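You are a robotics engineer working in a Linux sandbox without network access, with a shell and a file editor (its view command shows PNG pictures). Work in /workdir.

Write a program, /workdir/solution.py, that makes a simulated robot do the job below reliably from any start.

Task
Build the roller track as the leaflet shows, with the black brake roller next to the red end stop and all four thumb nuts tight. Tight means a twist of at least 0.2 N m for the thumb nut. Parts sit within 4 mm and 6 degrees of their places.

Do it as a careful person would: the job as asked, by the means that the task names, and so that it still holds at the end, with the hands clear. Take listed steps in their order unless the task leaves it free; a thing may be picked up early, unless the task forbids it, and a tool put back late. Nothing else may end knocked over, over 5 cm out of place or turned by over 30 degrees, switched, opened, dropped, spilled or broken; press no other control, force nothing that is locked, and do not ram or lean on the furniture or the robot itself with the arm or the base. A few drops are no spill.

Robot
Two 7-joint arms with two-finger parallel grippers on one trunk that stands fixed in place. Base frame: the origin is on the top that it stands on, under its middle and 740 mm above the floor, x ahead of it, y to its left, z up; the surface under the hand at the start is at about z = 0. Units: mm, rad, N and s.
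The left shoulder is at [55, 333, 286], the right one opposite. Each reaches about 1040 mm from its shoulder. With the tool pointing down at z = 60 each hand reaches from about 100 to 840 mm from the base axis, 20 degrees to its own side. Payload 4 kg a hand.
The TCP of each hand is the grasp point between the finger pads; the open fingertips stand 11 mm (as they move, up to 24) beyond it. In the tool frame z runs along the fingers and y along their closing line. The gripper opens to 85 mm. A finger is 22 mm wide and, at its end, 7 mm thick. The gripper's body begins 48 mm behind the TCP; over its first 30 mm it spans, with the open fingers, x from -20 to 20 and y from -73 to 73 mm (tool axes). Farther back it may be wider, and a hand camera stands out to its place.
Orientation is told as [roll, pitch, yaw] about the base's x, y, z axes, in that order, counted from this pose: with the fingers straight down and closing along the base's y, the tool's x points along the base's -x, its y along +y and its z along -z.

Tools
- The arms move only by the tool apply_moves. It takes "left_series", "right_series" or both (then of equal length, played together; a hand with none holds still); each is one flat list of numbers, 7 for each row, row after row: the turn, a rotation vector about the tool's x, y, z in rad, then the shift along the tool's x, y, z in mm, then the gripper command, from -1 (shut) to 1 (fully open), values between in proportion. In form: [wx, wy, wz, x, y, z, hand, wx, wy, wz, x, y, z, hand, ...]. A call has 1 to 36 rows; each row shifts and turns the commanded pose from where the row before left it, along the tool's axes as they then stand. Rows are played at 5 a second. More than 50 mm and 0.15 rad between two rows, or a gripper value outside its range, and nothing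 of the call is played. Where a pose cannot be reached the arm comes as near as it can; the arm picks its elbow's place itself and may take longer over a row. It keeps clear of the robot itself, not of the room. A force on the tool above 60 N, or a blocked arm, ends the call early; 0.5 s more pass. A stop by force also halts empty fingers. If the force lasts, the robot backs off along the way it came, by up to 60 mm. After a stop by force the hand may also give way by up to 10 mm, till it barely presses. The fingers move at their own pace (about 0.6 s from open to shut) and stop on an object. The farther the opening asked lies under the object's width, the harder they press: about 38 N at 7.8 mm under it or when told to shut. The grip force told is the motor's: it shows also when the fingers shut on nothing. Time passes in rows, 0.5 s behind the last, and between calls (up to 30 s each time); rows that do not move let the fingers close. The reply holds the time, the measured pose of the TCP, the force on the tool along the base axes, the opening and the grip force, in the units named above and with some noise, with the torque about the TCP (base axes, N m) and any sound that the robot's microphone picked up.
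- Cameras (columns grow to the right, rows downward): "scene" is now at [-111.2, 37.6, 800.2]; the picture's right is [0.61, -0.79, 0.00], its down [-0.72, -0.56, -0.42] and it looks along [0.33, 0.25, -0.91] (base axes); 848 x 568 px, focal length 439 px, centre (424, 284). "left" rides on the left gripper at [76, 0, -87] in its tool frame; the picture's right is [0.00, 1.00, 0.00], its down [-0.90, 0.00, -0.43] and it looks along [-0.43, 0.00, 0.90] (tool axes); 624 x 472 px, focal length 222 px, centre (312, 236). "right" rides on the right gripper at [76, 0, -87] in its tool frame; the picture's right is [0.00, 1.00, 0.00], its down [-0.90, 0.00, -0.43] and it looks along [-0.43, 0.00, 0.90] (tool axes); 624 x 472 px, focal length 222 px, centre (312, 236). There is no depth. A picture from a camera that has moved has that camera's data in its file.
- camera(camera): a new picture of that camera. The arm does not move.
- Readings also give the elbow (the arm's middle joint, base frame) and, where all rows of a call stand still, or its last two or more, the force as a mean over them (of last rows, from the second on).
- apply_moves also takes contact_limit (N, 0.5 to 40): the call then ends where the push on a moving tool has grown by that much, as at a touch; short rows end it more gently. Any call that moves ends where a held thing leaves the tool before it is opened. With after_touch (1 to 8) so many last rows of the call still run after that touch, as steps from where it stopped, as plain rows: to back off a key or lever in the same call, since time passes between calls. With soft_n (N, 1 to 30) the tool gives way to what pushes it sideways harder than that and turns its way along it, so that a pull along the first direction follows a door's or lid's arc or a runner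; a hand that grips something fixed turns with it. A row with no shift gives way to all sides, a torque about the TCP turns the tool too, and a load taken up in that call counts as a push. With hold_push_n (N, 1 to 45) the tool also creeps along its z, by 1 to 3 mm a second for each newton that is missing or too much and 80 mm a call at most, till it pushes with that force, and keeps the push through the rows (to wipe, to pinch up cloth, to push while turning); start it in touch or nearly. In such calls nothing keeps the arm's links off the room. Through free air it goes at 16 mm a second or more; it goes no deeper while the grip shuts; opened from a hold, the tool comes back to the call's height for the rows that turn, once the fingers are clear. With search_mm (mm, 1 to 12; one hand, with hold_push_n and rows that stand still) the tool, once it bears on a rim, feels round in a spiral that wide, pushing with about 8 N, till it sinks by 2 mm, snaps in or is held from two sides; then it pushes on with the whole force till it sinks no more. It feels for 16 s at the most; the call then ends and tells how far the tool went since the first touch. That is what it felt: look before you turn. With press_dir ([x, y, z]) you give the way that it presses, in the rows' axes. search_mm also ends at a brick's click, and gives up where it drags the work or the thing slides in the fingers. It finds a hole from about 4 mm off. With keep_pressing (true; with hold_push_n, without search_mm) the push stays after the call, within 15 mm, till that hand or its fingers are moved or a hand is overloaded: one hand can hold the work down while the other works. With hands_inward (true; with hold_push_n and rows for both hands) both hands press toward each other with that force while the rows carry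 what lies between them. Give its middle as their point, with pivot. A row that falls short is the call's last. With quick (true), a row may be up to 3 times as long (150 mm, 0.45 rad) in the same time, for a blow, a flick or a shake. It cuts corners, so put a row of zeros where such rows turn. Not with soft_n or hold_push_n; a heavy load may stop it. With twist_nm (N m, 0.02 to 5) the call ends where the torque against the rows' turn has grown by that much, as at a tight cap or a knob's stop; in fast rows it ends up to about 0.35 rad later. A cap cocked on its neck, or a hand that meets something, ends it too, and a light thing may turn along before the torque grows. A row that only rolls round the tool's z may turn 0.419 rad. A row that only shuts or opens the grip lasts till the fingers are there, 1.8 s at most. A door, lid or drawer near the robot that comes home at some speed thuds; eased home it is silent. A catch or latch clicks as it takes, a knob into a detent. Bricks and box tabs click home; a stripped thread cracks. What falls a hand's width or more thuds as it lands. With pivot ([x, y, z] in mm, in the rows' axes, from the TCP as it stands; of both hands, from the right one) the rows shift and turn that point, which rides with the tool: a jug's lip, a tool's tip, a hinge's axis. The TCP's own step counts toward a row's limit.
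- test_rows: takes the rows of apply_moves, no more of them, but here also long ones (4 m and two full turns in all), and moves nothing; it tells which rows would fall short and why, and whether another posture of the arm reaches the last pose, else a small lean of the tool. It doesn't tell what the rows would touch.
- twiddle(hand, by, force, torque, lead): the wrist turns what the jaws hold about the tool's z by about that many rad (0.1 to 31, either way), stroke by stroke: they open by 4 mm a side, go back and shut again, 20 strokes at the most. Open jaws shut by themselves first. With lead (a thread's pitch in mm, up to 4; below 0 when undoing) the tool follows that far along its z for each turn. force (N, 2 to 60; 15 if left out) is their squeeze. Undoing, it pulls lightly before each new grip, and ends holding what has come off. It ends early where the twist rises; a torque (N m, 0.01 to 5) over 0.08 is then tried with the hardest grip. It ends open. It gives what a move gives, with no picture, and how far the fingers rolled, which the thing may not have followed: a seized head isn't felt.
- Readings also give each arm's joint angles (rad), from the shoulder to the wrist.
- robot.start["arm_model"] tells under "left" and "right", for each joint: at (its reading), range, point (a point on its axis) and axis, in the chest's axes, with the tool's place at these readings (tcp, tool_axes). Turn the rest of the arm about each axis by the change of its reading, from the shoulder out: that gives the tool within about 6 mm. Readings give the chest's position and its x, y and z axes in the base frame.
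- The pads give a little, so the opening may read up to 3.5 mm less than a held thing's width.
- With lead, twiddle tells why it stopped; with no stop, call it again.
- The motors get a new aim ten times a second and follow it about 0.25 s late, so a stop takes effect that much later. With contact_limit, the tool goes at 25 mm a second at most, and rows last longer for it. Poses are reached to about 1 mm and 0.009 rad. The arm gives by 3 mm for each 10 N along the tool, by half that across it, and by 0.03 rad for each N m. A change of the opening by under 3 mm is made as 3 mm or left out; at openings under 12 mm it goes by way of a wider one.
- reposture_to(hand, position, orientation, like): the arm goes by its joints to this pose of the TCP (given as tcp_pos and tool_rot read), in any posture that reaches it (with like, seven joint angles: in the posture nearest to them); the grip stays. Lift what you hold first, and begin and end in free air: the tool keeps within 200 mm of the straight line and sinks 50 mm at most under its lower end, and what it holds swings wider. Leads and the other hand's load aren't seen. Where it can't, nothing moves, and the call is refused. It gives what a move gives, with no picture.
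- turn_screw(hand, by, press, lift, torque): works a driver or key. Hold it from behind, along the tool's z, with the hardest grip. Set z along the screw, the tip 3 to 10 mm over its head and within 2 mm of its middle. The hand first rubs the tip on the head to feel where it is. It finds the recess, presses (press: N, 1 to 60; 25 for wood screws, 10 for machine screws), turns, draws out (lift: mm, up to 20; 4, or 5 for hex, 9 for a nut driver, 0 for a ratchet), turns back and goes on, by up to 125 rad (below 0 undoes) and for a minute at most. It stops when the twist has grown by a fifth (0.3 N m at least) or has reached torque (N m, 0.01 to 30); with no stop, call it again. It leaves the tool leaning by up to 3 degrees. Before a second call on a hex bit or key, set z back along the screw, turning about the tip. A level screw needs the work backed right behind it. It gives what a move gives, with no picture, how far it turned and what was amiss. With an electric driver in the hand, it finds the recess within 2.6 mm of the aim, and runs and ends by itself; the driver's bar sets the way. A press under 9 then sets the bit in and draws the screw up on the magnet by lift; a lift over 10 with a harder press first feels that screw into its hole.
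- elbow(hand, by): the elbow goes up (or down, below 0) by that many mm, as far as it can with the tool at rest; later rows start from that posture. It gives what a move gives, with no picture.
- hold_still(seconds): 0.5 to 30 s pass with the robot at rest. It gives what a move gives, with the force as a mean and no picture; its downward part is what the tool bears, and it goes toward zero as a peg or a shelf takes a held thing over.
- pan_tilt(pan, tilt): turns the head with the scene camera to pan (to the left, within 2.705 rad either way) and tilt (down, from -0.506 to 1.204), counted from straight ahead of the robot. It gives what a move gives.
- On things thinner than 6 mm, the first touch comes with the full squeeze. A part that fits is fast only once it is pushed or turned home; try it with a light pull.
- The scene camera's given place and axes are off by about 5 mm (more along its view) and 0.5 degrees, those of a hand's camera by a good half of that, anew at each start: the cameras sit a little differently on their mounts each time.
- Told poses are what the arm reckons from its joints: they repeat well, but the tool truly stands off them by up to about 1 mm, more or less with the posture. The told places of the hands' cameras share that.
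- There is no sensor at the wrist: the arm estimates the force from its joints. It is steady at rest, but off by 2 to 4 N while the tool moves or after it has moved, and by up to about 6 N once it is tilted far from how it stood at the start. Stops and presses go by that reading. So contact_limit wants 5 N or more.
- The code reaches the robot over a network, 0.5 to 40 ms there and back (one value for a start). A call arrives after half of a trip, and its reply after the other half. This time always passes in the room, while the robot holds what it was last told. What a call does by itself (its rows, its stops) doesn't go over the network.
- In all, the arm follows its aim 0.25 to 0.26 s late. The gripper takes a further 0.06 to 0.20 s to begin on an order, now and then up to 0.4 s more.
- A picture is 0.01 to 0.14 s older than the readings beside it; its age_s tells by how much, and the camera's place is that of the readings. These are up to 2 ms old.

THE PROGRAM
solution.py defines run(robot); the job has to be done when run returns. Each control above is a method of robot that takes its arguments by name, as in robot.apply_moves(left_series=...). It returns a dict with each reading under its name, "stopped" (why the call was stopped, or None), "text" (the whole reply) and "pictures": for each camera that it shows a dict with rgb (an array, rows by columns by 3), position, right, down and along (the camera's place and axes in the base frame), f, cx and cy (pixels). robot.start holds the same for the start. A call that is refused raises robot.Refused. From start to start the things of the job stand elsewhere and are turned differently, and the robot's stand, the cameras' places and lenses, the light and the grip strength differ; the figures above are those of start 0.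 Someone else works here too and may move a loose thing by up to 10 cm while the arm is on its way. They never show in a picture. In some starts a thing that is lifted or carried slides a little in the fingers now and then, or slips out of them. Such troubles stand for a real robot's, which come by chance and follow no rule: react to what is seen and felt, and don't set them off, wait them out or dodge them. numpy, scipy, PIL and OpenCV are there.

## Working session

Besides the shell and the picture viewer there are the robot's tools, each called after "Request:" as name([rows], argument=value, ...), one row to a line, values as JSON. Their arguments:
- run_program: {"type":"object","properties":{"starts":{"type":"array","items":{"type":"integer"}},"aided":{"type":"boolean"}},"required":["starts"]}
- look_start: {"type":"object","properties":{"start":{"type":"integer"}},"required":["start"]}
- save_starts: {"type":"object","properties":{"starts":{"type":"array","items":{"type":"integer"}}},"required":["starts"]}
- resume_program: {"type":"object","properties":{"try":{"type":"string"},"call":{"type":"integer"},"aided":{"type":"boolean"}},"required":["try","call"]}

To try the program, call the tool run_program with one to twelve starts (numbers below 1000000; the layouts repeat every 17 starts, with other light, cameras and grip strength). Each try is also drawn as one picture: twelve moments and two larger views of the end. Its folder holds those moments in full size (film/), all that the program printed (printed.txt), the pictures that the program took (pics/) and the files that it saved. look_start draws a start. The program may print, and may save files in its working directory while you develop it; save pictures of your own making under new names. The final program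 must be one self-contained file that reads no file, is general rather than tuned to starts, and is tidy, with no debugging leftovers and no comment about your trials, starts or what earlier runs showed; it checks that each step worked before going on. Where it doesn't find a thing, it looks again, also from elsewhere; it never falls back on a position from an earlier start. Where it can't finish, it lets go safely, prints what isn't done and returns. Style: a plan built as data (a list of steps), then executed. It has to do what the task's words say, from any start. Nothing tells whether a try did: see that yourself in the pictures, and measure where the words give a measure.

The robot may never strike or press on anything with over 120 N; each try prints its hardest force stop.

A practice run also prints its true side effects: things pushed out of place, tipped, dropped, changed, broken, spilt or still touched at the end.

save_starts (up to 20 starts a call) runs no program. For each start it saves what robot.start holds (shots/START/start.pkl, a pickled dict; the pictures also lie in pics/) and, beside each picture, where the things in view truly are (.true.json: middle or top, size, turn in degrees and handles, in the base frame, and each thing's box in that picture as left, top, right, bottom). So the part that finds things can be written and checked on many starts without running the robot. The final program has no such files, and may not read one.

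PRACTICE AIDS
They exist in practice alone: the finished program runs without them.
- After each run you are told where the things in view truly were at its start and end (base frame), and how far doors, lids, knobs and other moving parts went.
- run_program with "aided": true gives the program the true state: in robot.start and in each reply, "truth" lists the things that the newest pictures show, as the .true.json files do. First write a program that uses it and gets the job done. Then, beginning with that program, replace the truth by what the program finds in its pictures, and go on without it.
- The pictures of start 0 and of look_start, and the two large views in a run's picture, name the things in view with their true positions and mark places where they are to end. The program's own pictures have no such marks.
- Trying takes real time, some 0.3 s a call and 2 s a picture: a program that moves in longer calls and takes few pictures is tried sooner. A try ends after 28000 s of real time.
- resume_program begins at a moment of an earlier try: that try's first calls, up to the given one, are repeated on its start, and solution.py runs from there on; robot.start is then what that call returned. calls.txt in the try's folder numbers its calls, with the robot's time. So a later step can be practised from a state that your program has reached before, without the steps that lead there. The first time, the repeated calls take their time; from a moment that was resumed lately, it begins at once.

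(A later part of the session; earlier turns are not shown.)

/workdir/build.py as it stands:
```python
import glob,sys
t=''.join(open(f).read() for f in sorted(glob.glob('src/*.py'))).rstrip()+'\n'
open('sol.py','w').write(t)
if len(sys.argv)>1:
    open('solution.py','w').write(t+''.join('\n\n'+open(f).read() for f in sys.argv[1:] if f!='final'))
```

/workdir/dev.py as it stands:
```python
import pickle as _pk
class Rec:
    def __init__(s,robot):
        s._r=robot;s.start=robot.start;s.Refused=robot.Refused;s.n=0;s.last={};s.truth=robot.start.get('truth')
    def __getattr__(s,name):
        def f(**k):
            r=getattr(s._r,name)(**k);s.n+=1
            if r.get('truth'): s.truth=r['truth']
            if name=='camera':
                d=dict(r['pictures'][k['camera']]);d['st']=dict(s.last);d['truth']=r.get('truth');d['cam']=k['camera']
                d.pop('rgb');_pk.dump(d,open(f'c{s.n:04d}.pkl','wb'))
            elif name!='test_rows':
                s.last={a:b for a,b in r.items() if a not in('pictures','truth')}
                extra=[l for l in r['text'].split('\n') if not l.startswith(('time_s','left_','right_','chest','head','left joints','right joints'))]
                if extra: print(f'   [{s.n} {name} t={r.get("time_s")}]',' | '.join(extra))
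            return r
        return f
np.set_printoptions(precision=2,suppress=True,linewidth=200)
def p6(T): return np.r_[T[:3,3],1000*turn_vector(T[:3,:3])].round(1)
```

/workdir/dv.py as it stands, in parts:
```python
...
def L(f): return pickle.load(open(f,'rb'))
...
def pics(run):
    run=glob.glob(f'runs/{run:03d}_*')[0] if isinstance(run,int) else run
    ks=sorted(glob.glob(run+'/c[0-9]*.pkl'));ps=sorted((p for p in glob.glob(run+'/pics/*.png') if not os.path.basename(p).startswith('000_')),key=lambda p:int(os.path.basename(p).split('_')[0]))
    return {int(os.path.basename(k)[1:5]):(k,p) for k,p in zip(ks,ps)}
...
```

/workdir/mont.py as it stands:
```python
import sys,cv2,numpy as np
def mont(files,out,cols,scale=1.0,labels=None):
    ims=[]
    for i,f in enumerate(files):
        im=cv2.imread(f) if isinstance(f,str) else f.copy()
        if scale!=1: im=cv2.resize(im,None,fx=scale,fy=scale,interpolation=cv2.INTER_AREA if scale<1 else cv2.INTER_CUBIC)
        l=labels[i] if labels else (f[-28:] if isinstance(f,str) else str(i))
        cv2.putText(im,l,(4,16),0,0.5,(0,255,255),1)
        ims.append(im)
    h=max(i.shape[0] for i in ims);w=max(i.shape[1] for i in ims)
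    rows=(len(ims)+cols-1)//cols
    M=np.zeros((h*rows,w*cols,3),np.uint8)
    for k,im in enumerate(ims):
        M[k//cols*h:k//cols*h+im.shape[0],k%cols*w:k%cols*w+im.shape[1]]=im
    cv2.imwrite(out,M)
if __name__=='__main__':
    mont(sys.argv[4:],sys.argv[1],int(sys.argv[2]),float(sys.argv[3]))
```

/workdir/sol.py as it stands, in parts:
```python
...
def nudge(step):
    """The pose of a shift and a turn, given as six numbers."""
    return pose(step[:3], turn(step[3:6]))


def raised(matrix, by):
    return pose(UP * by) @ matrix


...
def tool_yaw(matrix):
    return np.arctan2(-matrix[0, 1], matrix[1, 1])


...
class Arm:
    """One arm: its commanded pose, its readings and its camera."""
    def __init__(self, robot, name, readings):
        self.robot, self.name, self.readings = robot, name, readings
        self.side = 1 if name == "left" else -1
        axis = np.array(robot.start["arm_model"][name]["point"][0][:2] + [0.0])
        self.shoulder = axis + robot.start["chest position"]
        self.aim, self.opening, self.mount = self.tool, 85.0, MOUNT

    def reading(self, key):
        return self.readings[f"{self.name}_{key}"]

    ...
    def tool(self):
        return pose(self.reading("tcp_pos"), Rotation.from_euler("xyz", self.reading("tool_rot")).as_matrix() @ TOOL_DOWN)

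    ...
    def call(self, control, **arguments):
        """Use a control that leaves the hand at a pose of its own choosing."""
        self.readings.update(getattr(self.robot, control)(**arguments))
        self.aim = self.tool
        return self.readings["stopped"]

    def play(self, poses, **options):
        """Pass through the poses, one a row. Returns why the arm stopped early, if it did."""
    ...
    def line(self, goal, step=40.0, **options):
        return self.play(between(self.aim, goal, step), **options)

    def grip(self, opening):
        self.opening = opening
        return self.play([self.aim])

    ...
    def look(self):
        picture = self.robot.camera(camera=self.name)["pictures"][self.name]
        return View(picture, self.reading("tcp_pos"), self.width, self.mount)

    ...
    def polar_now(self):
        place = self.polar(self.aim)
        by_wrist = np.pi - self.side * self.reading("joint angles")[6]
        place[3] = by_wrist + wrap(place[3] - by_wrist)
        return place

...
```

View /workdir/v/lay0.png

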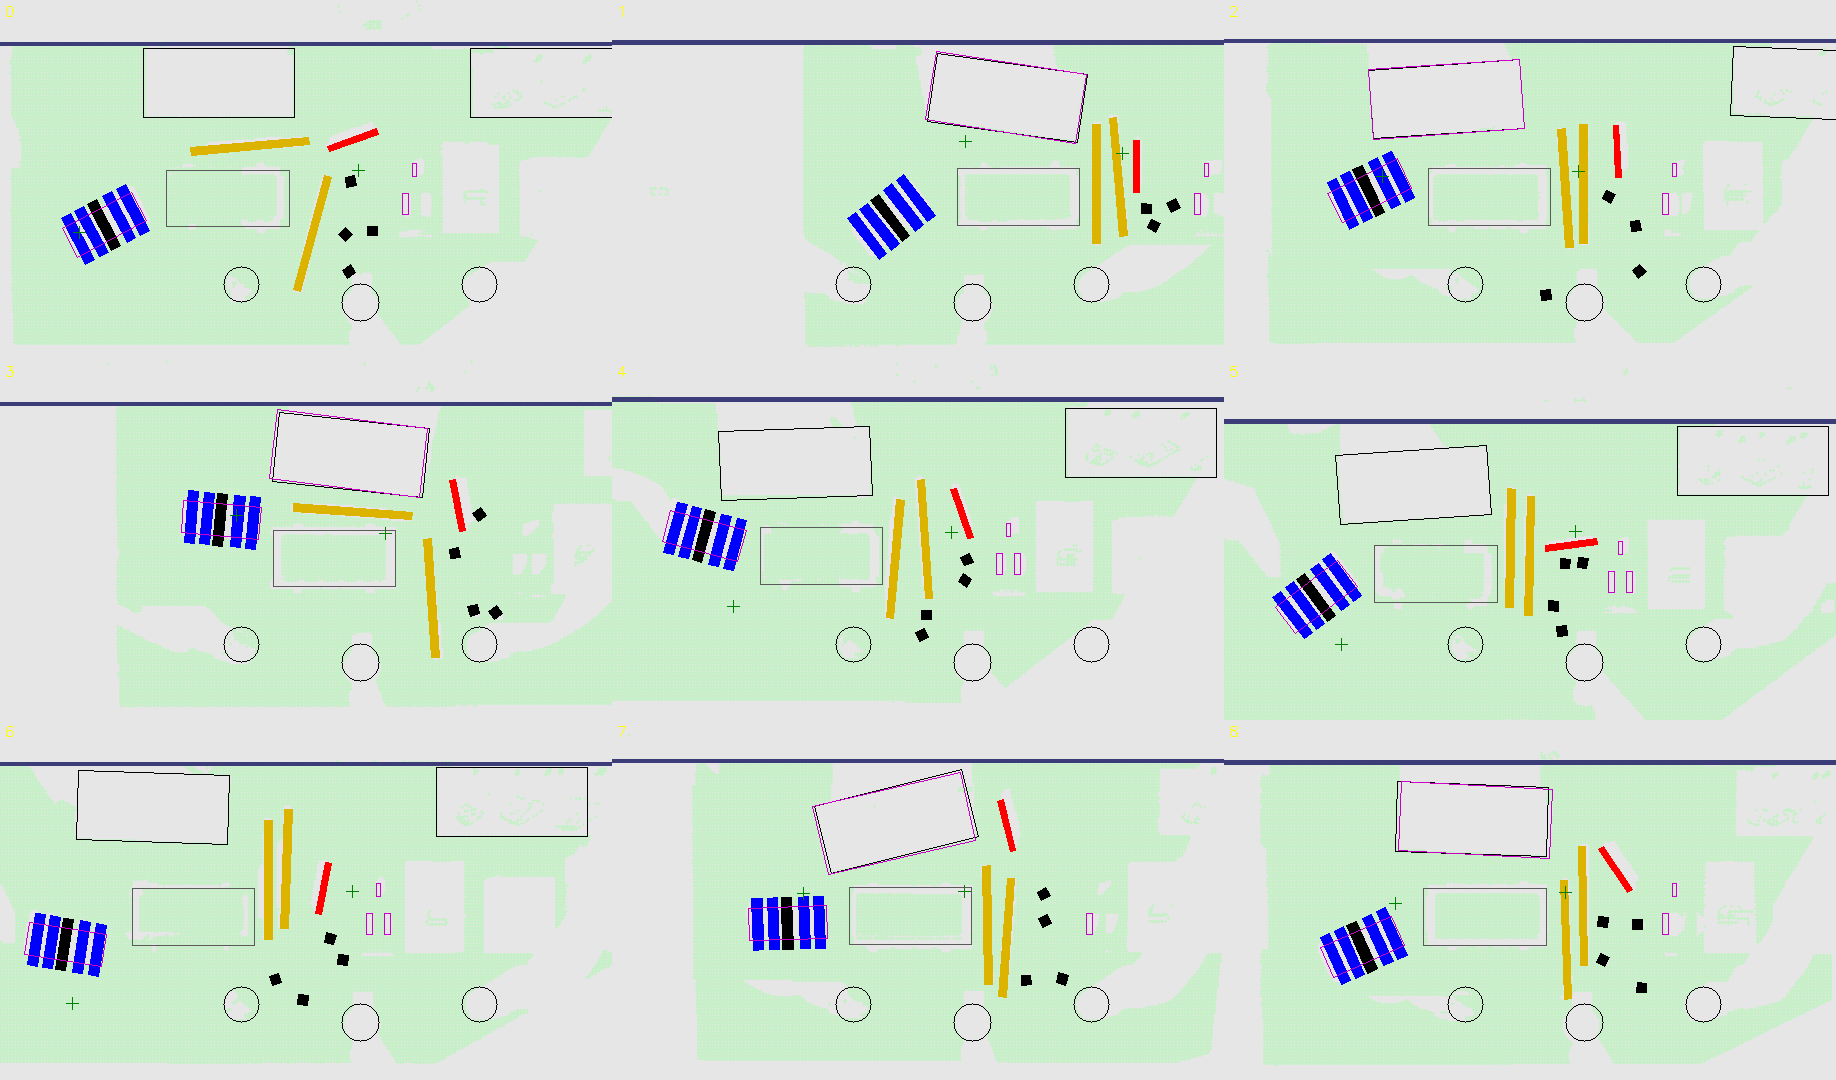

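View /workdir/v/lay1.png

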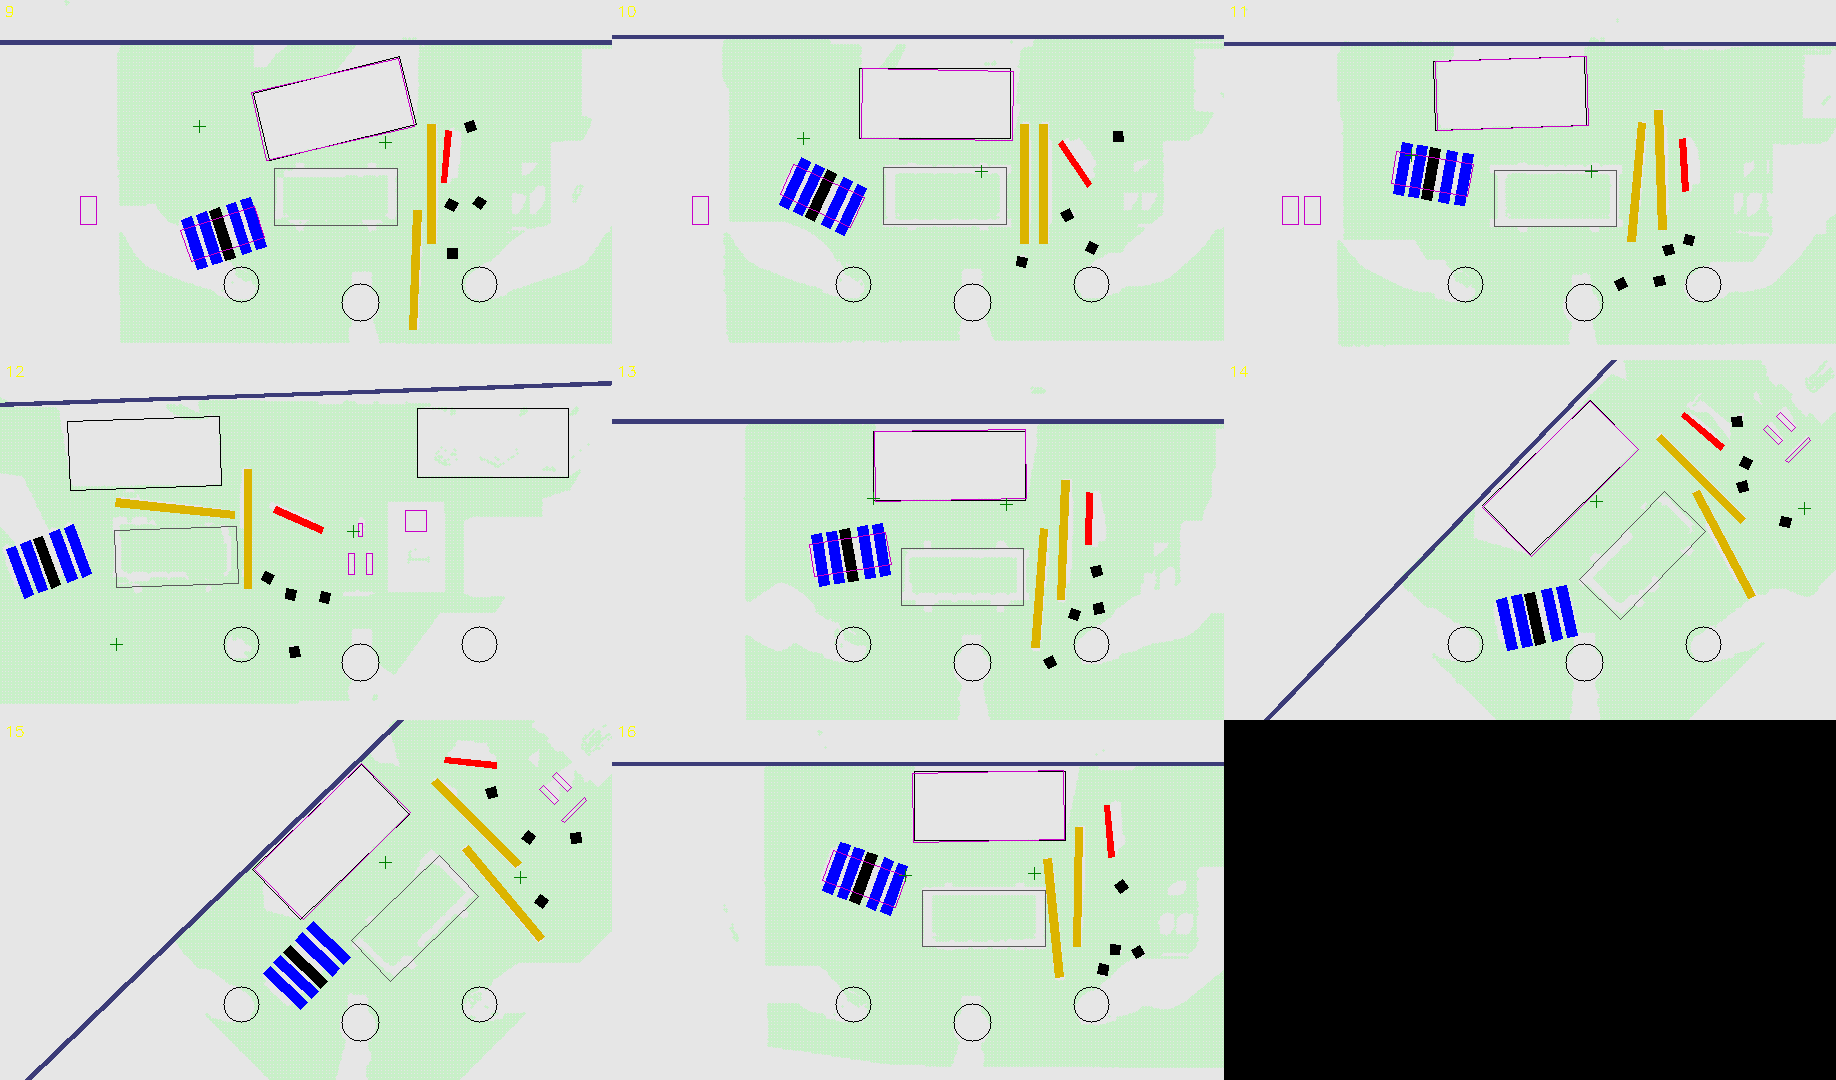

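```bash
cd /workdir && cat runs/007_start13/printed.txt | cut -c1-260 | head -120; python3 - <<'E'
from dv import *
P=pics(7);print(list(P))
E
```

```text
1 go right [-0.5 -0.1  0.4 -3.  -2.   2. ] None
2 go left [ 0.4  0.   0.1 -0.6 -3.   2.9] None
4 go left [ 0.4  0.4 -0.3  0.   1.  -0. ] None
6 go left [-0.2  0.4 -0.2  2.2 -1.  -1.2] None
8 go left [-0.8 -0.5 -0.3 -0.2 -1.   0.8] None
[-1.   0.7 -7.1 -6.8  2.   1.3] [  254.8    21.6    -0.      0.      0.  -1571.9] 0.7627515208235844
10 go left [-0.4  0.6 -0.7  0.  -2.   3.5] None
17 down [-0.5  0.7 -0.4  4.   0.   3.5] None [1.1, -0.2, 1.3]
grip 27.7 35.6
  true track roller [325.0, 252.0, 108.0] 99.0 90
27.7 [0.1, 0.3, -2.7]
21 go left [-0.9  0.5  0.  -2.  -0.   0.5] None
  true track roller [256.0, 146.0, 60.0] 90.0 90
28 down [-0.7  0.5 -1.7 -2.  -7.   2.5] None [0.4, 0.4, 2.3]
  true track roller [254.0, 145.0, 30.0] 90.0 90
  in frame [-123.44   -0.92   30.  ]
33 go left [-0.4  0.2 -0.4 -4.  -0.   5.5] None
40 down [-0.5  0.8 -0.2  0.   0.  -1.5] None [-0.6, -0.7, 0.5]
grip 27.7 36.1
  true track roller [317.0, 295.0, 108.0] 99.0 90
27.7 [0.3, -0.3, -1.0]
44 go left [-0.6  0.4 -0.9 -3.  -2.   0.5] None
  true track roller [255.0, 94.0, 60.0] 90.0 89
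51 down [-0.7  0.1 -2.1  3.  -3.  -1.5] None [2.4, 4.3, 4.9]
  true track roller [255.0, 95.0, 30.0] 90.0 90
  in frame [-73.44   0.13  30.  ]
56 go left [-0.2  1.1  0.7 -1.  -0.   3.5] None
63 down [-0.6  0.7 -0.6 -3.  -4.  -1.5] None [-0.1, 2.7, 4.7]
grip 27.7 36.3
  true track roller [296.0, 422.0, 106.0] 99.0 90
27.7 [1.0, -0.5, -2.3]
67 go left [-2.3  1.5 -0.5 -5.  -3.   2.5] None
  true track roller [255.0, 49.0, 60.0] 90.0 90
70 down [ 2.   2.7 -2.3 -9.   2.   0.5] None [0.8, -4.9, 3.4]
  true track roller [256.0, 46.0, 30.0] 90.0 90
  in frame [-24.44   1.18  30.  ]
75 go left [-0.1 -0.8  1.1 -7.  -2.  -2. ] None
76 go left [ 1.1  0.8  1.   3.5  1.  -0.9] None
78 go left [-0.1  0.1  1.2 -2.   0.  -1. ] None
80 go left [ 1.1  0.1 -0.9 -2.  -4.  -0. ] None
81 go right [ 1.1 -0.7  1.7  6.  -3.  -4.9] None
83 go right [-0.5 -1.2  1.6  3.6 -3.   2. ] None
85 go right [-0.7  0.3  0.5 -0.4 -1.   2. ] None
87 go right [0.4 1.1 1.5 5.  5.  0.2] None
[0.  0.3 7.7 4.  0.  0.4] [  254.9    20.5     0.     -0.      0.  -1569.5] 0.7363998230871296
89 go right [-0.6  1.6  0.1 -2.   2.   0.1] None
96 down [-1.4  0.6  0.4  0.   5.  -1.9] None [1.4, -1.8, 0.7]
grip 16.0 36.2
  true end stop [410.0, -324.0, 126.0] -91.0 0
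16.0 [1.6, -0.1, -0.3]
100 go right [-1.4  0.1  0.9  4.   0.   2.9] None
  true end stop [256.0, -95.0, 57.0] -90.0 1
   [107 apply_moves t=153.6] stopped in row 6 (right hand): the force on the tool changed by as much as was asked; the commanded pose now lies on the row's line, as far along as the tool got
107 down [  0.    0.2 -15.8   2.    3.   -0.3] stopped in row 6 (right hand): the force on the tool changed by as much as was asked; the commanded pose now lies on the row's line, as far along as the tool got [0.3, -0.9, -0.7]
  true end stop [256.0, -94.0, 40.0] -90.0 0
  in frame [114.51   0.94  40.  ]
112 go right [-0.2  0.8  0.  -0.  -2.  -3.3] None
116 down [-0.5  0.8  0.4 -3.  -2.   1.7] None [1.6, 0.1, 0.3]
grip 12.0 36.0
  true guide rail [351.0, -252.0, 117.0] -2.0 0
12.0 [1.9, -0.3, -1.2]
120 go right [ 0.5 -0.4 -0.1  8.  -3.  -0.5] None
  true guide rail [324.0, 22.0, 86.0] 90.0 0
   [127 apply_moves t=177.0] stopped in row 7 (right hand): the force on the tool changed by as much as was asked; the commanded pose now lies on the row's line, as far along as the tool got
127 down [-0.4 -0.4 -8.8  0.  -3.   2.5] stopped in row 7 (right hand): the force on the tool changed by as much as was asked; the commanded pose now lies on the row's line, as far along as the tool got [2.3, -1.6, 0.1]
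  true guide rail [323.0, 21.0, 56.0] 90.0 0
  in frame [-0.4  68.09 56.  ]
132 go right [ 0.2 -0.2 -0.8  0.   0.   1.6] None
133 go right [ 1.1  1.2 -0.5  2.   2.   2. ] None
134 go left [ 0.4 -1.2  0.3  0.   2.  -5. ] None
135 go left [-1.9 -0.6  0.6 -2.   0.  -3. ] None
139 down [-1.7 -0.7  0.4 -2.   4.  -4. ] None [0.9, -0.3, 0.0]
grip 25.5 35.7
  true thumb nut [265.0, -345.0, 108.0] 107.0 0
25.5 [0.3, 0.1, -0.3]
143 go left [ 0.3 -1.  -1.  -2.   0.  -1.2] None
  true thumb nut [324.0, 171.0, 102.0] -163.0 0
146 down [ 0.3 -0.6 -0.2 -2.   0.  -0.2] None [-0.1, 0.2, 0.1]
  true thumb nut [324.0, 171.0, 69.0] -163.0 0
   [148 apply_moves t=215.8] the left tool went since the first touch: [-1.8, 1.6, -7.3] | stopped in row 3 (left hand): it sank and bears again, or is held from two sides; the commanded pose is now the measured one
148 [  322.7   173.8    79.5  2213.9 -2217.9     7.7] [1.5, -0.9, 0.6]
  true thumb nut [323.0, 172.0, 62.0] -160.0 0
   [150 twiddle t=278.3] fingers rolled: 15.533 | strokes: 6
150 [ 322.8  172.9   77.  2020.9 2404.1  -15.5] None 38.1 [0.16, 0.03, 0.3]
  true thumb nut [323.0, 172.0, 60.0] 32.0 0
   [152 twiddle t=337.4] fingers rolled: 12.566 | strokes: 5
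152 [  323.6   172.     76.2 -2029.3 -2397.      9. ] None 38.1 [-0.03, -0.04, 0.24]
  true thumb nut [323.0, 172.0, 58.0] 31.0 0
   [154 twiddle t=400.2] fingers rolled: 9.756 | strokes: 6 | stopped: the twist at the wrist rose to the torque asked for
154 [  322.5   172.3    74.6  1414.9 -2782.3    -3.3] the twist at the wrist rose to the torque asked for 38.1 [0.02, -0.05, 0.22]
  true thumb nut [323.0, 172.0, 56.0] 166.0 0
  true thumb nut [323.0, 172.0, 56.0] 166.0 0
  in frame [-151.4    68.29   56.  ]
[3, 5, 7, 9, 11, 20, 27, 32, 34, 43, 50, 55, 57, 66, 69, 74, 77, 82, 84, 86, 88, 90, 99, 106, 111, 113, 119, 126, 131, 136, 142, 145, 147, 149, 151, 153, 155, 159]
```

```bash
cd /workdir && python3 - <<'E'
from dv import *
P=pics(7)
ns=[11,20,27,32,90,106,113,119,126,136,145,149]
mont([P[n][1] for n in ns],'v/a.png',3,0.95,labels=[str(n) for n in ns])
E
```

```text
(no output)
```

View /workdir/v/a.png

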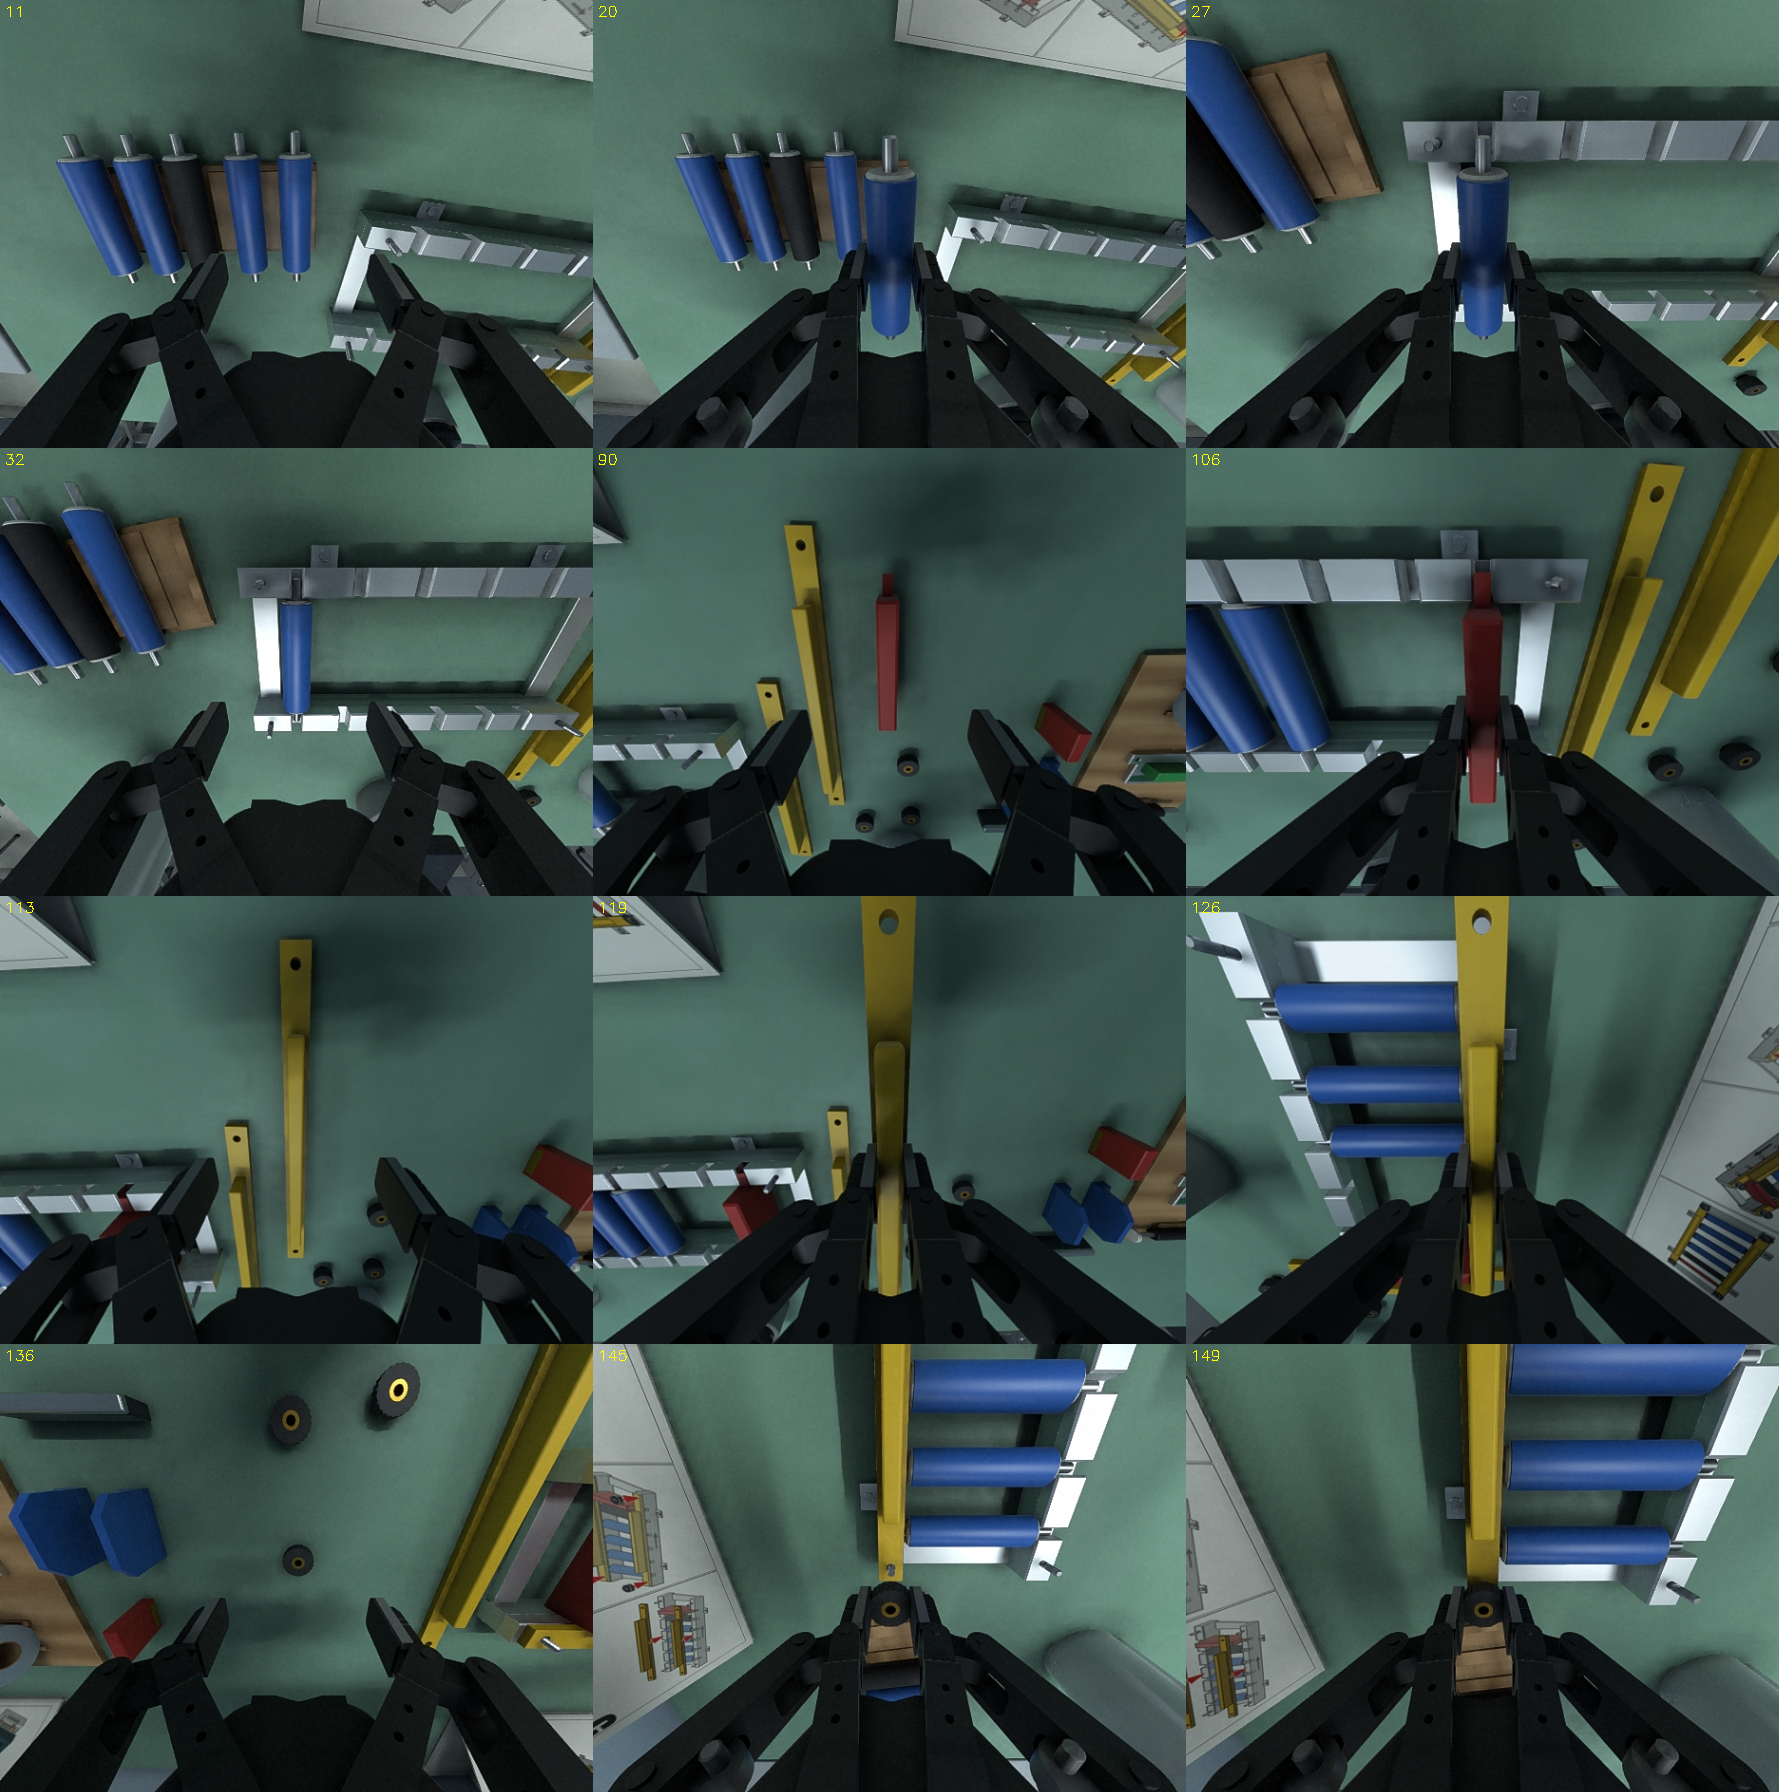

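```bash
cd /workdir && cp runs/007_start13/state.pkl state007.pkl && python3 - <<'E'
from dv import *
F,a,b=L('state007.pkl');print(repr(a.round(5).tolist()))
st=L('shots/13/start.pkl');print(st['arm_model']['left']['point'][0],st['arm_model']['right']['point'][0]);print(st['arm_model']['left'])
E
cat > x2.py <<'E'
def run(robot):
    robot=Rec(robot);print(list(robot.start))
    robot.start=dict(robot.start)
    robot.start.setdefault('arm_model',{'left':{'point':[[60,330,0]]},'right':{'point':[[60,-330,0]]}})
    rd=dict(robot.start);a=Arm(robot,'left',rd)
    def rep(tag):
        print(tag,robot.n,'t',rd['time_s'],a.tool[:3,3],round(tool_yaw(a.tool),3),'q7',a.reading('joint angles')[6],'F',a.reading('contact_force'),'T',a.reading('torque'),'w',a.width,a.reading('finger_force'),rd.get('stopped') and rd['stopped'][:60])
    def nut():
        a.look();t=min((t for t in robot.truth if t['name']=='thumb nut'),key=lambda t:np.hypot(t['centre'][0]-323,t['centre'][1]-172));print('   nut',t['centre'],t['yaw'],t['tilt'])
    def roll(by,dz=0,**k):
        n=int(np.ceil(abs(by)/0.41));g=float(np.clip(a.opening/42.5-1,-1,1))
        rows=[0,0,by/n,0,0,dz/n,g]*n
        try: a.call('apply_moves',left_series=rows,**k)
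        except robot.Refused as e: print('refused',e);return 'ref'
        return rd['stopped']
    rep('start');nut()
    a.opening=0
    print('spin',a.polar_now())
    if roll(1.2,0.2,twist_nm=0.2)=='ref': roll(1.2,twist_nm=0.2)
    rep('roll');nut()
    a.grip(35);rep('open')
    roll(-4.6);rep('back')
    for i,w in enumerate((0,24.5,24.5,23,24.5,24.5,24.5,24.5,24.5,24.5)):
        a.grip(w);rep('shut')
        s=roll(4.6,twist_nm=0.15);rep('roll');nut()
        if s:
            a.call('hold_still',seconds=0.5);rep('still')
            a.grip(35);rep('open');roll(-0.5);a.grip(0);rep('shut')
            for k in range(2):
                rows=[0,0,0.03,0,0,0,-1]*15
                a.call('apply_moves',left_series=rows,twist_nm=0.4);rep('tight');nut()
                a.call('hold_still',seconds=0.5);rep('still')
                a.grip(35);rep('open');a.grip(0);rep('shut')
            break
        a.grip(35);a.play([a.aim@nudge([0,0,0.7,0,0,0])])
        roll(-4.6,**({'quick':True} if i==1 else {}));rep('back')
    a.grip(35);a.line(raised(a.aim,50));nut()
E
python3 build.py dev.py x2.py
```

```text
[[-0.00027, -0.89976, -0.43638, 78.61825], [1.0, -0.00126, 0.00197, -0.96327], [-0.00233, -0.43638, 0.89976, -93.17947], [0.0, 0.0, 0.0, 1.0]]
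[60.0, 330.0, -128.3] [60.0, -330.0, -128.3]
{'at': [-0.59463, 0.44384, -1.1006, 1.50168, 0.39636, 1.43972, 2.62131], 'range': [[-3.05433, 3.05433], [-2.19911, 2.19911], [-3.05433, 3.05433], [0.03491, 2.53073], [-3.05433, 3.05433], [-2.04204, 2.04204], [-3.05433, 3.05433]], 'point': [[60.0, 330.0, -128.3], [57.0, 334.5, 0.0], [128.2, 390.3, 190.0], [200.4, 435.7, 382.5], [377.2, 328.0, 357.5], [468.3, 275.8, 343.5], [468.1, 275.7, 176.1]], 'axis': [[0.0, 0.0, -1.0], [-0.5603, 0.8283, 0.0], [0.3556, 0.2405, 0.9031], [0.4131, 0.8263, -0.3828], [0.8609, -0.4914, -0.1316], [0.4957, 0.8685, -0.0001], [-0.0009, 0.0004, -1.0]], 'slides': [False, False, False, False, False, False, False], 'tcp': [468.0, 275.8, 34.0], 'tool_axes': [[-1.0, -0.0016, 0.0009], [-0.0016, 1.0, 0.0004], [-0.0009, 0.0004, -1.0]]}
```

Request:
resume_program(try="007_start13", call=148, aided=true)

```text
start 13: the program ran to its end; ended at 246 s after 25 calls; force stops 0; side effects: none; picture: runs/008_start13/film.png
truly, at the start (base frame, mm): track roller middle [296.0, 423.0, 22.0], turned 99.0 degrees; track roller middle [303.0, 380.0, 22.0], turned 99.0 degrees; track roller middle [317.0, 295.0, 22.0], turned 99.0 degrees; track roller middle [324.0, 253.0, 22.0], turned 99.0 degrees; brake roller middle [309.0, 343.0, 22.0], turned 99.0 degrees; end stop middle [410.0, -323.0, 26.0], turned -91.0 degrees; guide rail middle [217.0, -187.0, 16.0], turned -4.0 degrees; guide rail middle [351.0, -252.0, 16.0], turned -2.0 degrees; thumb nut middle [12.0, -216.0, 8.0], turned -61.0 degrees; thumb nut middle [145.0, -283.0, 8.0], turned 163.0 degrees; thumb nut middle [161.0, -351.0, 8.0], turned 99.0 degrees; thumb nut middle [265.0, -345.0, 8.0], turned 106.0 degrees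; leaflet middle [559.0, 61.0, 133.0], turned -89.0 degrees; roller rest middle [310.0, 340.0, 6.0], turned -81.0 degrees
truly, at the end (base frame, mm): track roller middle [256.0, 46.0, 30.0], turned 90.0 degrees; track roller middle [303.0, 380.0, 22.0], turned 99.0 degrees; track roller middle [255.0, 95.0, 30.0], turned 90.0 degrees; track roller middle [254.0, 145.0, 30.0], turned 90.0 degrees; brake roller middle [309.0, 343.0, 22.0], turned 99.0 degrees; end stop middle [256.0, -94.0, 40.0], turned -90.0 degrees; guide rail middle [217.0, -187.0, 16.0], turned -4.0 degrees; guide rail middle [323.0, 21.0, 56.0], turned 90.0 degrees; thumb nut middle [12.0, -216.0, 8.0], turned -61.0 degrees; thumb nut middle [145.0, -283.0, 8.0], turned 163.0 degrees; thumb nut middle [161.0, -351.0, 8.0], turned 99.0 degrees; thumb nut middle [323.0, 172.0, 61.0], turned 11.0 degrees; roller rest middle [310.0, 340.0, 6.0], turned -81.0 degrees; leaflet middle [601.0, 93.0, 133.0], turned -89.0 degrees; platen roller middle [179.0, -652.0, 17.0], turned 0.0 degrees; print head middle [255.0, -655.0, 19.0], turned -90.0 degrees
ouch', 'chest position', 'chest axes', 'head pan, tilt', 'stopped in row 3 (left hand)', 'truth', 'pictures', 'arm_model']
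start 0 t 215.8 [322.8 173.8  79.4] 1.569 q7 0.489 F [1.5, -0.9, 0.6] T [0.13, 0.22, 0.18] w 25.2 35.4 stopped in row 3 (left hand): it sank and bears again, or is
   nut [323.0, 172.0, 62.0] -160.0 0
spin [305.46  -0.54  79.4    2.11   0.     0.01]
roll 2 t 217.7 [323.7 173.3  79.4] 0.368 q7 1.155 F [3.6, -0.8, 2.4] T [0.15, 0.03, 0.21] w 25.2 35.9 None
   nut [323.0, 172.0, 62.0] 132.0 0
open 4 t 218.7 [322.4 174.2  79.3] 0.368 q7 1.154 F [0.7, -1.2, 1.1] T [0.03, 0.01, 0.2] w 34.7 0.0 None
back 5 t 222.5 [323.1 173.6  78.9] -1.307 q7 -1.475 F [1.6, -1.0, -1.0] T [0.26, 0.3, 0.15] w 34.7 0.0 None
shut 6 t 223.4 [322.5 173.3  79.1] -1.316 q7 -1.471 F [-0.2, -2.1, -0.3] T [0.23, 0.54, 0.15] w 25.5 35.9 None
   [7 apply_moves t=225.6] stopped in row 4 (left hand): the torque grew by the amount asked; the commanded pose is now the measured one
roll 7 t 225.6 [323.5 173.2  78.9] -2.498 q7 -1.014 F [0.4, -1.4, -0.4] T [0.18, 0.09, 0.26] w 25.2 35.6 stopped in row 4 (left hand): the torque grew by the amount 
   nut [323.0, 172.0, 62.0] 62.0 0
still 9 t 226.6 [323.5 173.2  79. ] -2.498 q7 -1.014 F [0.9, -0.8, -0.8] T [0.16, 0.08, 0.26] w 25.2 35.2 None
open 10 t 227.6 [323.5 173.2  79. ] -2.498 q7 -1.014 F [1.0, -0.4, -0.6] T [0.16, 0.08, 0.22] w 35.3 0.1 None
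shut 12 t 229.6 [323.2 173.5  79.1] -1.997 q7 -1.37 F [-0.8, 0.9, 0.3] T [0.03, 0.14, 0.05] w 26.9 36.2 None
tight 13 t 234.3 [323.5 173.2  79. ] -2.447 q7 -1.044 F [0.5, -0.8, -0.5] T [0.1, 0.12, 0.18] w 26.9 36.5 None
   nut [323.0, 172.0, 62.0] 36.0 0
still 15 t 235.4 [323.5 173.2  79. ] -2.447 q7 -1.044 F [0.7, -0.6, -0.7] T [0.11, 0.11, 0.18] w 26.9 35.6 None
open 16 t 236.5 [323.6 173.2  79. ] -2.447 q7 -1.044 F [0.9, -0.4, -0.5] T [0.09, 0.07, 0.15] w 35.6 0.1 None
shut 17 t 237.6 [323.6 173.2  79.1] -2.447 q7 -1.044 F [0.8, -0.1, -0.2] T [0.09, 0.06, 0.13] w 26.9 35.6 None
tight 18 t 241.2 [323.7 172.9  79. ] -2.896 q7 -0.723 F [-0.2, -0.6, 0.7] T [0.11, -0.04, 0.36] w 26.9 35.8 None
   nut [323.0, 172.0, 61.0] 11.0 0
still 20 t 242.2 [323.7 172.9  79. ] -2.896 q7 -0.723 F [-0.2, -0.4, 0.7] T [0.1, -0.05, 0.35] w 26.9 35.9 None
open 21 t 243.3 [323.7 172.8  79. ] -2.896 q7 -0.723 F [0.0, -0.2, 0.6] T [0.13, -0.01, 0.35] w 35.6 0.0 None
shut 22 t 244.3 [323.8 172.9  79.1] -2.895 q7 -0.723 F [0.1, 0.1, 0.8] T [0.12, 0.0, 0.33] w 26.9 36.2 None
   nut [323.0, 172.0, 61.0] 11.0 0
```

```bash
cd /workdir && cat > x2.py <<'E'
def run(robot):
    robot=Rec(robot)
    rd=dict(robot.start);a=Arm(robot,'left',rd)
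    def rep(tag):
        print(tag,robot.n,'t',rd['time_s'],a.tool[:3,3],round(tool_yaw(a.tool),3),'q',np.array(a.reading('joint angles')),'F',a.reading('contact_force'),'T',a.reading('torque')[2],'w',a.width,a.reading('finger_force'),rd.get('stopped') and rd['stopped'][:60])
    def nut():
        a.look();t=min((t for t in robot.truth if t['name']=='thumb nut'),key=lambda t:np.hypot(t['centre'][0]-323,t['centre'][1]-172));print('   nut',t['centre'],t['yaw'],t['tilt'])
    def rows(by,w,dz=0,st=0.41):
        n=int(np.ceil(abs(by)/st));g=float(np.clip(w/42.5-1,-1,1))
        return [0,0,by/n,0,0,dz/n,g]*n
    def g(w): return [0]*6+[float(np.clip(w/42.5-1,-1,1))]
    def do(r,**k): a.call('apply_moves',left_series=r,**k)
    do(rows(1.2,0,.2));do(g(35));rep('open')
    for i in range(10):
        w=(0,24.5,23,24.5)[i%4] if i<7 else 24.5
        do(rows(-4.6,35)+g(w)+rows(4.6,w,0.73));rep('roll');t=a.reading('torque')[2]
        do(g(35));d=t-a.reading('torque')[2];print('   twist',round(d,2));nut()
        if d>0.15: break
    for w in (24.5,22,0,0):
        do(rows(-.6,35)+g(w))
        for k in range(3): do(rows(.2,w,st=.05));rep('tight')
        t=a.reading('torque')[2];do(g(35));d=t-a.reading('torque')[2];print('   twist',round(d,2));nut()
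    a.opening=35;a.line(raised(a.aim,50));nut()
E
python3 build.py dev.py x2.py
```

```text
(no output)
```

Request:
resume_program(try="007_start13", call=148, aided=true)

```text
start 13: the program ran to its end; ended at 324 s after 58 calls; force stops 0; side effects: none; picture: runs/009_start13/film.png
truly, at the start (base frame, mm): track roller middle [296.0, 423.0, 22.0], turned 99.0 degrees; track roller middle [303.0, 380.0, 22.0], turned 99.0 degrees; track roller middle [317.0, 295.0, 22.0], turned 99.0 degrees; track roller middle [324.0, 253.0, 22.0], turned 99.0 degrees; brake roller middle [309.0, 343.0, 22.0], turned 99.0 degrees; end stop middle [410.0, -323.0, 26.0], turned -91.0 degrees; guide rail middle [217.0, -187.0, 16.0], turned -4.0 degrees; guide rail middle [351.0, -252.0, 16.0], turned -2.0 degrees; thumb nut middle [12.0, -216.0, 8.0], turned -61.0 degrees; thumb nut middle [145.0, -283.0, 8.0], turned 163.0 degrees; thumb nut middle [161.0, -351.0, 8.0], turned 99.0 degrees; thumb nut middle [265.0, -345.0, 8.0], turned 106.0 degrees; leaflet middle [559.0, 61.0, 133.0], turned -89.0 degrees; roller rest middle [310.0, 340.0, 6.0], turned -81.0 degrees
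truly, at the end (base frame, mm): track roller middle [256.0, 46.0, 30.0], turned 90.0 degrees; track roller middle [303.0, 380.0, 22.0], turned 99.0 degrees; track roller middle [255.0, 95.0, 30.0], turned 90.0 degrees; track roller middle [254.0, 145.0, 30.0], turned 90.0 degrees; brake roller middle [309.0, 343.0, 22.0], turned 99.0 degrees; end stop middle [256.0, -94.0, 40.0], turned -90.0 degrees; guide rail middle [217.0, -187.0, 16.0], turned -4.0 degrees; guide rail middle [323.0, 19.0, 56.0], turned 90.0 degrees; thumb nut middle [12.0, -216.0, 8.0], turned -61.0 degrees; thumb nut middle [145.0, -283.0, 8.0], turned 163.0 degrees; thumb nut middle [161.0, -351.0, 8.0], turned 99.0 degrees; thumb nut middle [323.0, 172.0, 56.0], turned -77.0 degrees; roller rest middle [310.0, 340.0, 6.0], turned -81.0 degrees; leaflet middle [601.0, 93.0, 133.0], turned -89.0 degrees; platen roller middle [179.0, -652.0, 17.0], turned 0.0 degrees; print head middle [255.0, -655.0, 19.0], turned -90.0 degrees
1 q [ 1.3   1.66  2.14  2.32 -1.23  2.05 -3.06] F [-0.7, -1.3, -0.3] T 0.17 w 35.6 0.1 None
   twist -0.02
   nut [323.0, 172.0, 57.0] 57.0 0
   [30 apply_moves t=294.1] left hand out of reach, approached as far as the arm can: row 1 (row 1: joint 6, 7 at its end (1 is at the shoulder); short by 1.0 mm and 0.384 rad)
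roll 30 t 294.1 [323.3 176.1  72.2] 0.998 q [ 1.29  1.65  2.14  2.32 -1.23  2.05 -3.06] F [-1.2, -1.5, -0.9] T 0.28 w 35.6 0.0 None
   twist 0.0
   nut [323.0, 172.0, 57.0] 57.0 0
   [33 apply_moves t=295.6] left hand out of reach, approached as far as the arm can: row 1 (row 1: joint 6, 7 at its end (1 is at the shoulder); short by 1.0 mm and 0.297 rad)
tight 34 t 297.0 [325.8 175.3  72.8] 0.808 q [ 1.35  1.54  2.03  2.32 -1.24  1.89 -2.92] F [9.9, -6.6, 0.4] T 0.28 w 26.9 20.1 None
tight 35 t 298.3 [326.3 174.5  72.7] 0.6 q [ 1.39  1.42  1.92  2.32 -1.24  1.73 -2.76] F [11.2, -5.4, 0.6] T 0.3 w 26.9 20.1 None
tight 36 t 299.6 [326.7 173.7  72.5] 0.403 q [ 1.4   1.4   1.89  2.32 -1.24  1.69 -2.58] F [11.1, -7.9, -1.3] T 0.47 w 26.9 20.4 None
   twist 0.09
   nut [323.0, 172.0, 56.0] 26.0 0
tight 40 t 304.7 [326.4 175.8  73. ] 0.804 q [ 1.34  1.54  2.03  2.32 -1.24  1.89 -2.92] F [8.4, -4.1, -0.5] T 0.28 w 26.0 21.2 None
tight 41 t 306.0 [327.  175.   72.9] 0.604 q [ 1.39  1.42  1.92  2.32 -1.24  1.73 -2.77] F [10.2, -6.8, -1.8] T 0.28 w 26.0 20.4 None
tight 42 t 307.3 [326.9 174.   72.9] 0.41 q [ 1.4   1.4   1.89  2.32 -1.24  1.69 -2.58] F [10.4, -7.6, -0.1] T 0.28 w 25.2 19.3 None
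   twist 0.08
   nut [323.0, 172.0, 56.0] -1.0 0
tight 46 t 312.1 [325.8 174.9  73. ] 0.804 q [ 1.35  1.54  2.03  2.32 -1.24  1.89 -2.92] F [8.4, -6.7, 0.6] T 0.22 w 26.0 36.2 None
tight 47 t 313.4 [326.2 174.4  72.8] 0.609 q [ 1.39  1.42  1.92  2.32 -1.24  1.73 -2.77] F [9.3, -8.2, 0.1] T 0.05 w 25.5 35.8 None
tight 48 t 314.7 [326.1 173.5  73. ] 0.408 q [ 1.4   1.4   1.89  2.32 -1.24  1.69 -2.59] F [8.3, -9.4, 0.3] T -0.08 w 25.2 36.1 None
   twist -0.01
   nut [323.0, 172.0, 56.0] -41.0 0
tight 52 t 319.3 [325.8 175.3  72.8] 0.81 q [ 1.35  1.54  2.03  2.32 -1.24  1.89 -2.92] F [11.2, -6.7, 0.1] T 0.23 w 26.3 35.6 None
tight 53 t 320.6 [326.4 174.6  72.6] 0.611 q [ 1.39  1.42  1.92  2.32 -1.24  1.73 -2.77] F [9.3, -6.8, -0.9] T 0.3 w 26.3 36.1 None
tight 54 t 321.9 [326.6 173.8  72.6] 0.41 q [ 1.4   1.4   1.9   2.32 -1.24  1.69 -2.59] F [11.4, -8.5, -1.3] T 0.1 w 26.3 36.2 None
   twist 0.04
   nut [323.0, 172.0, 56.0] -77.0 0
   nut [323.0, 172.0, 56.0] -77.0 0
```

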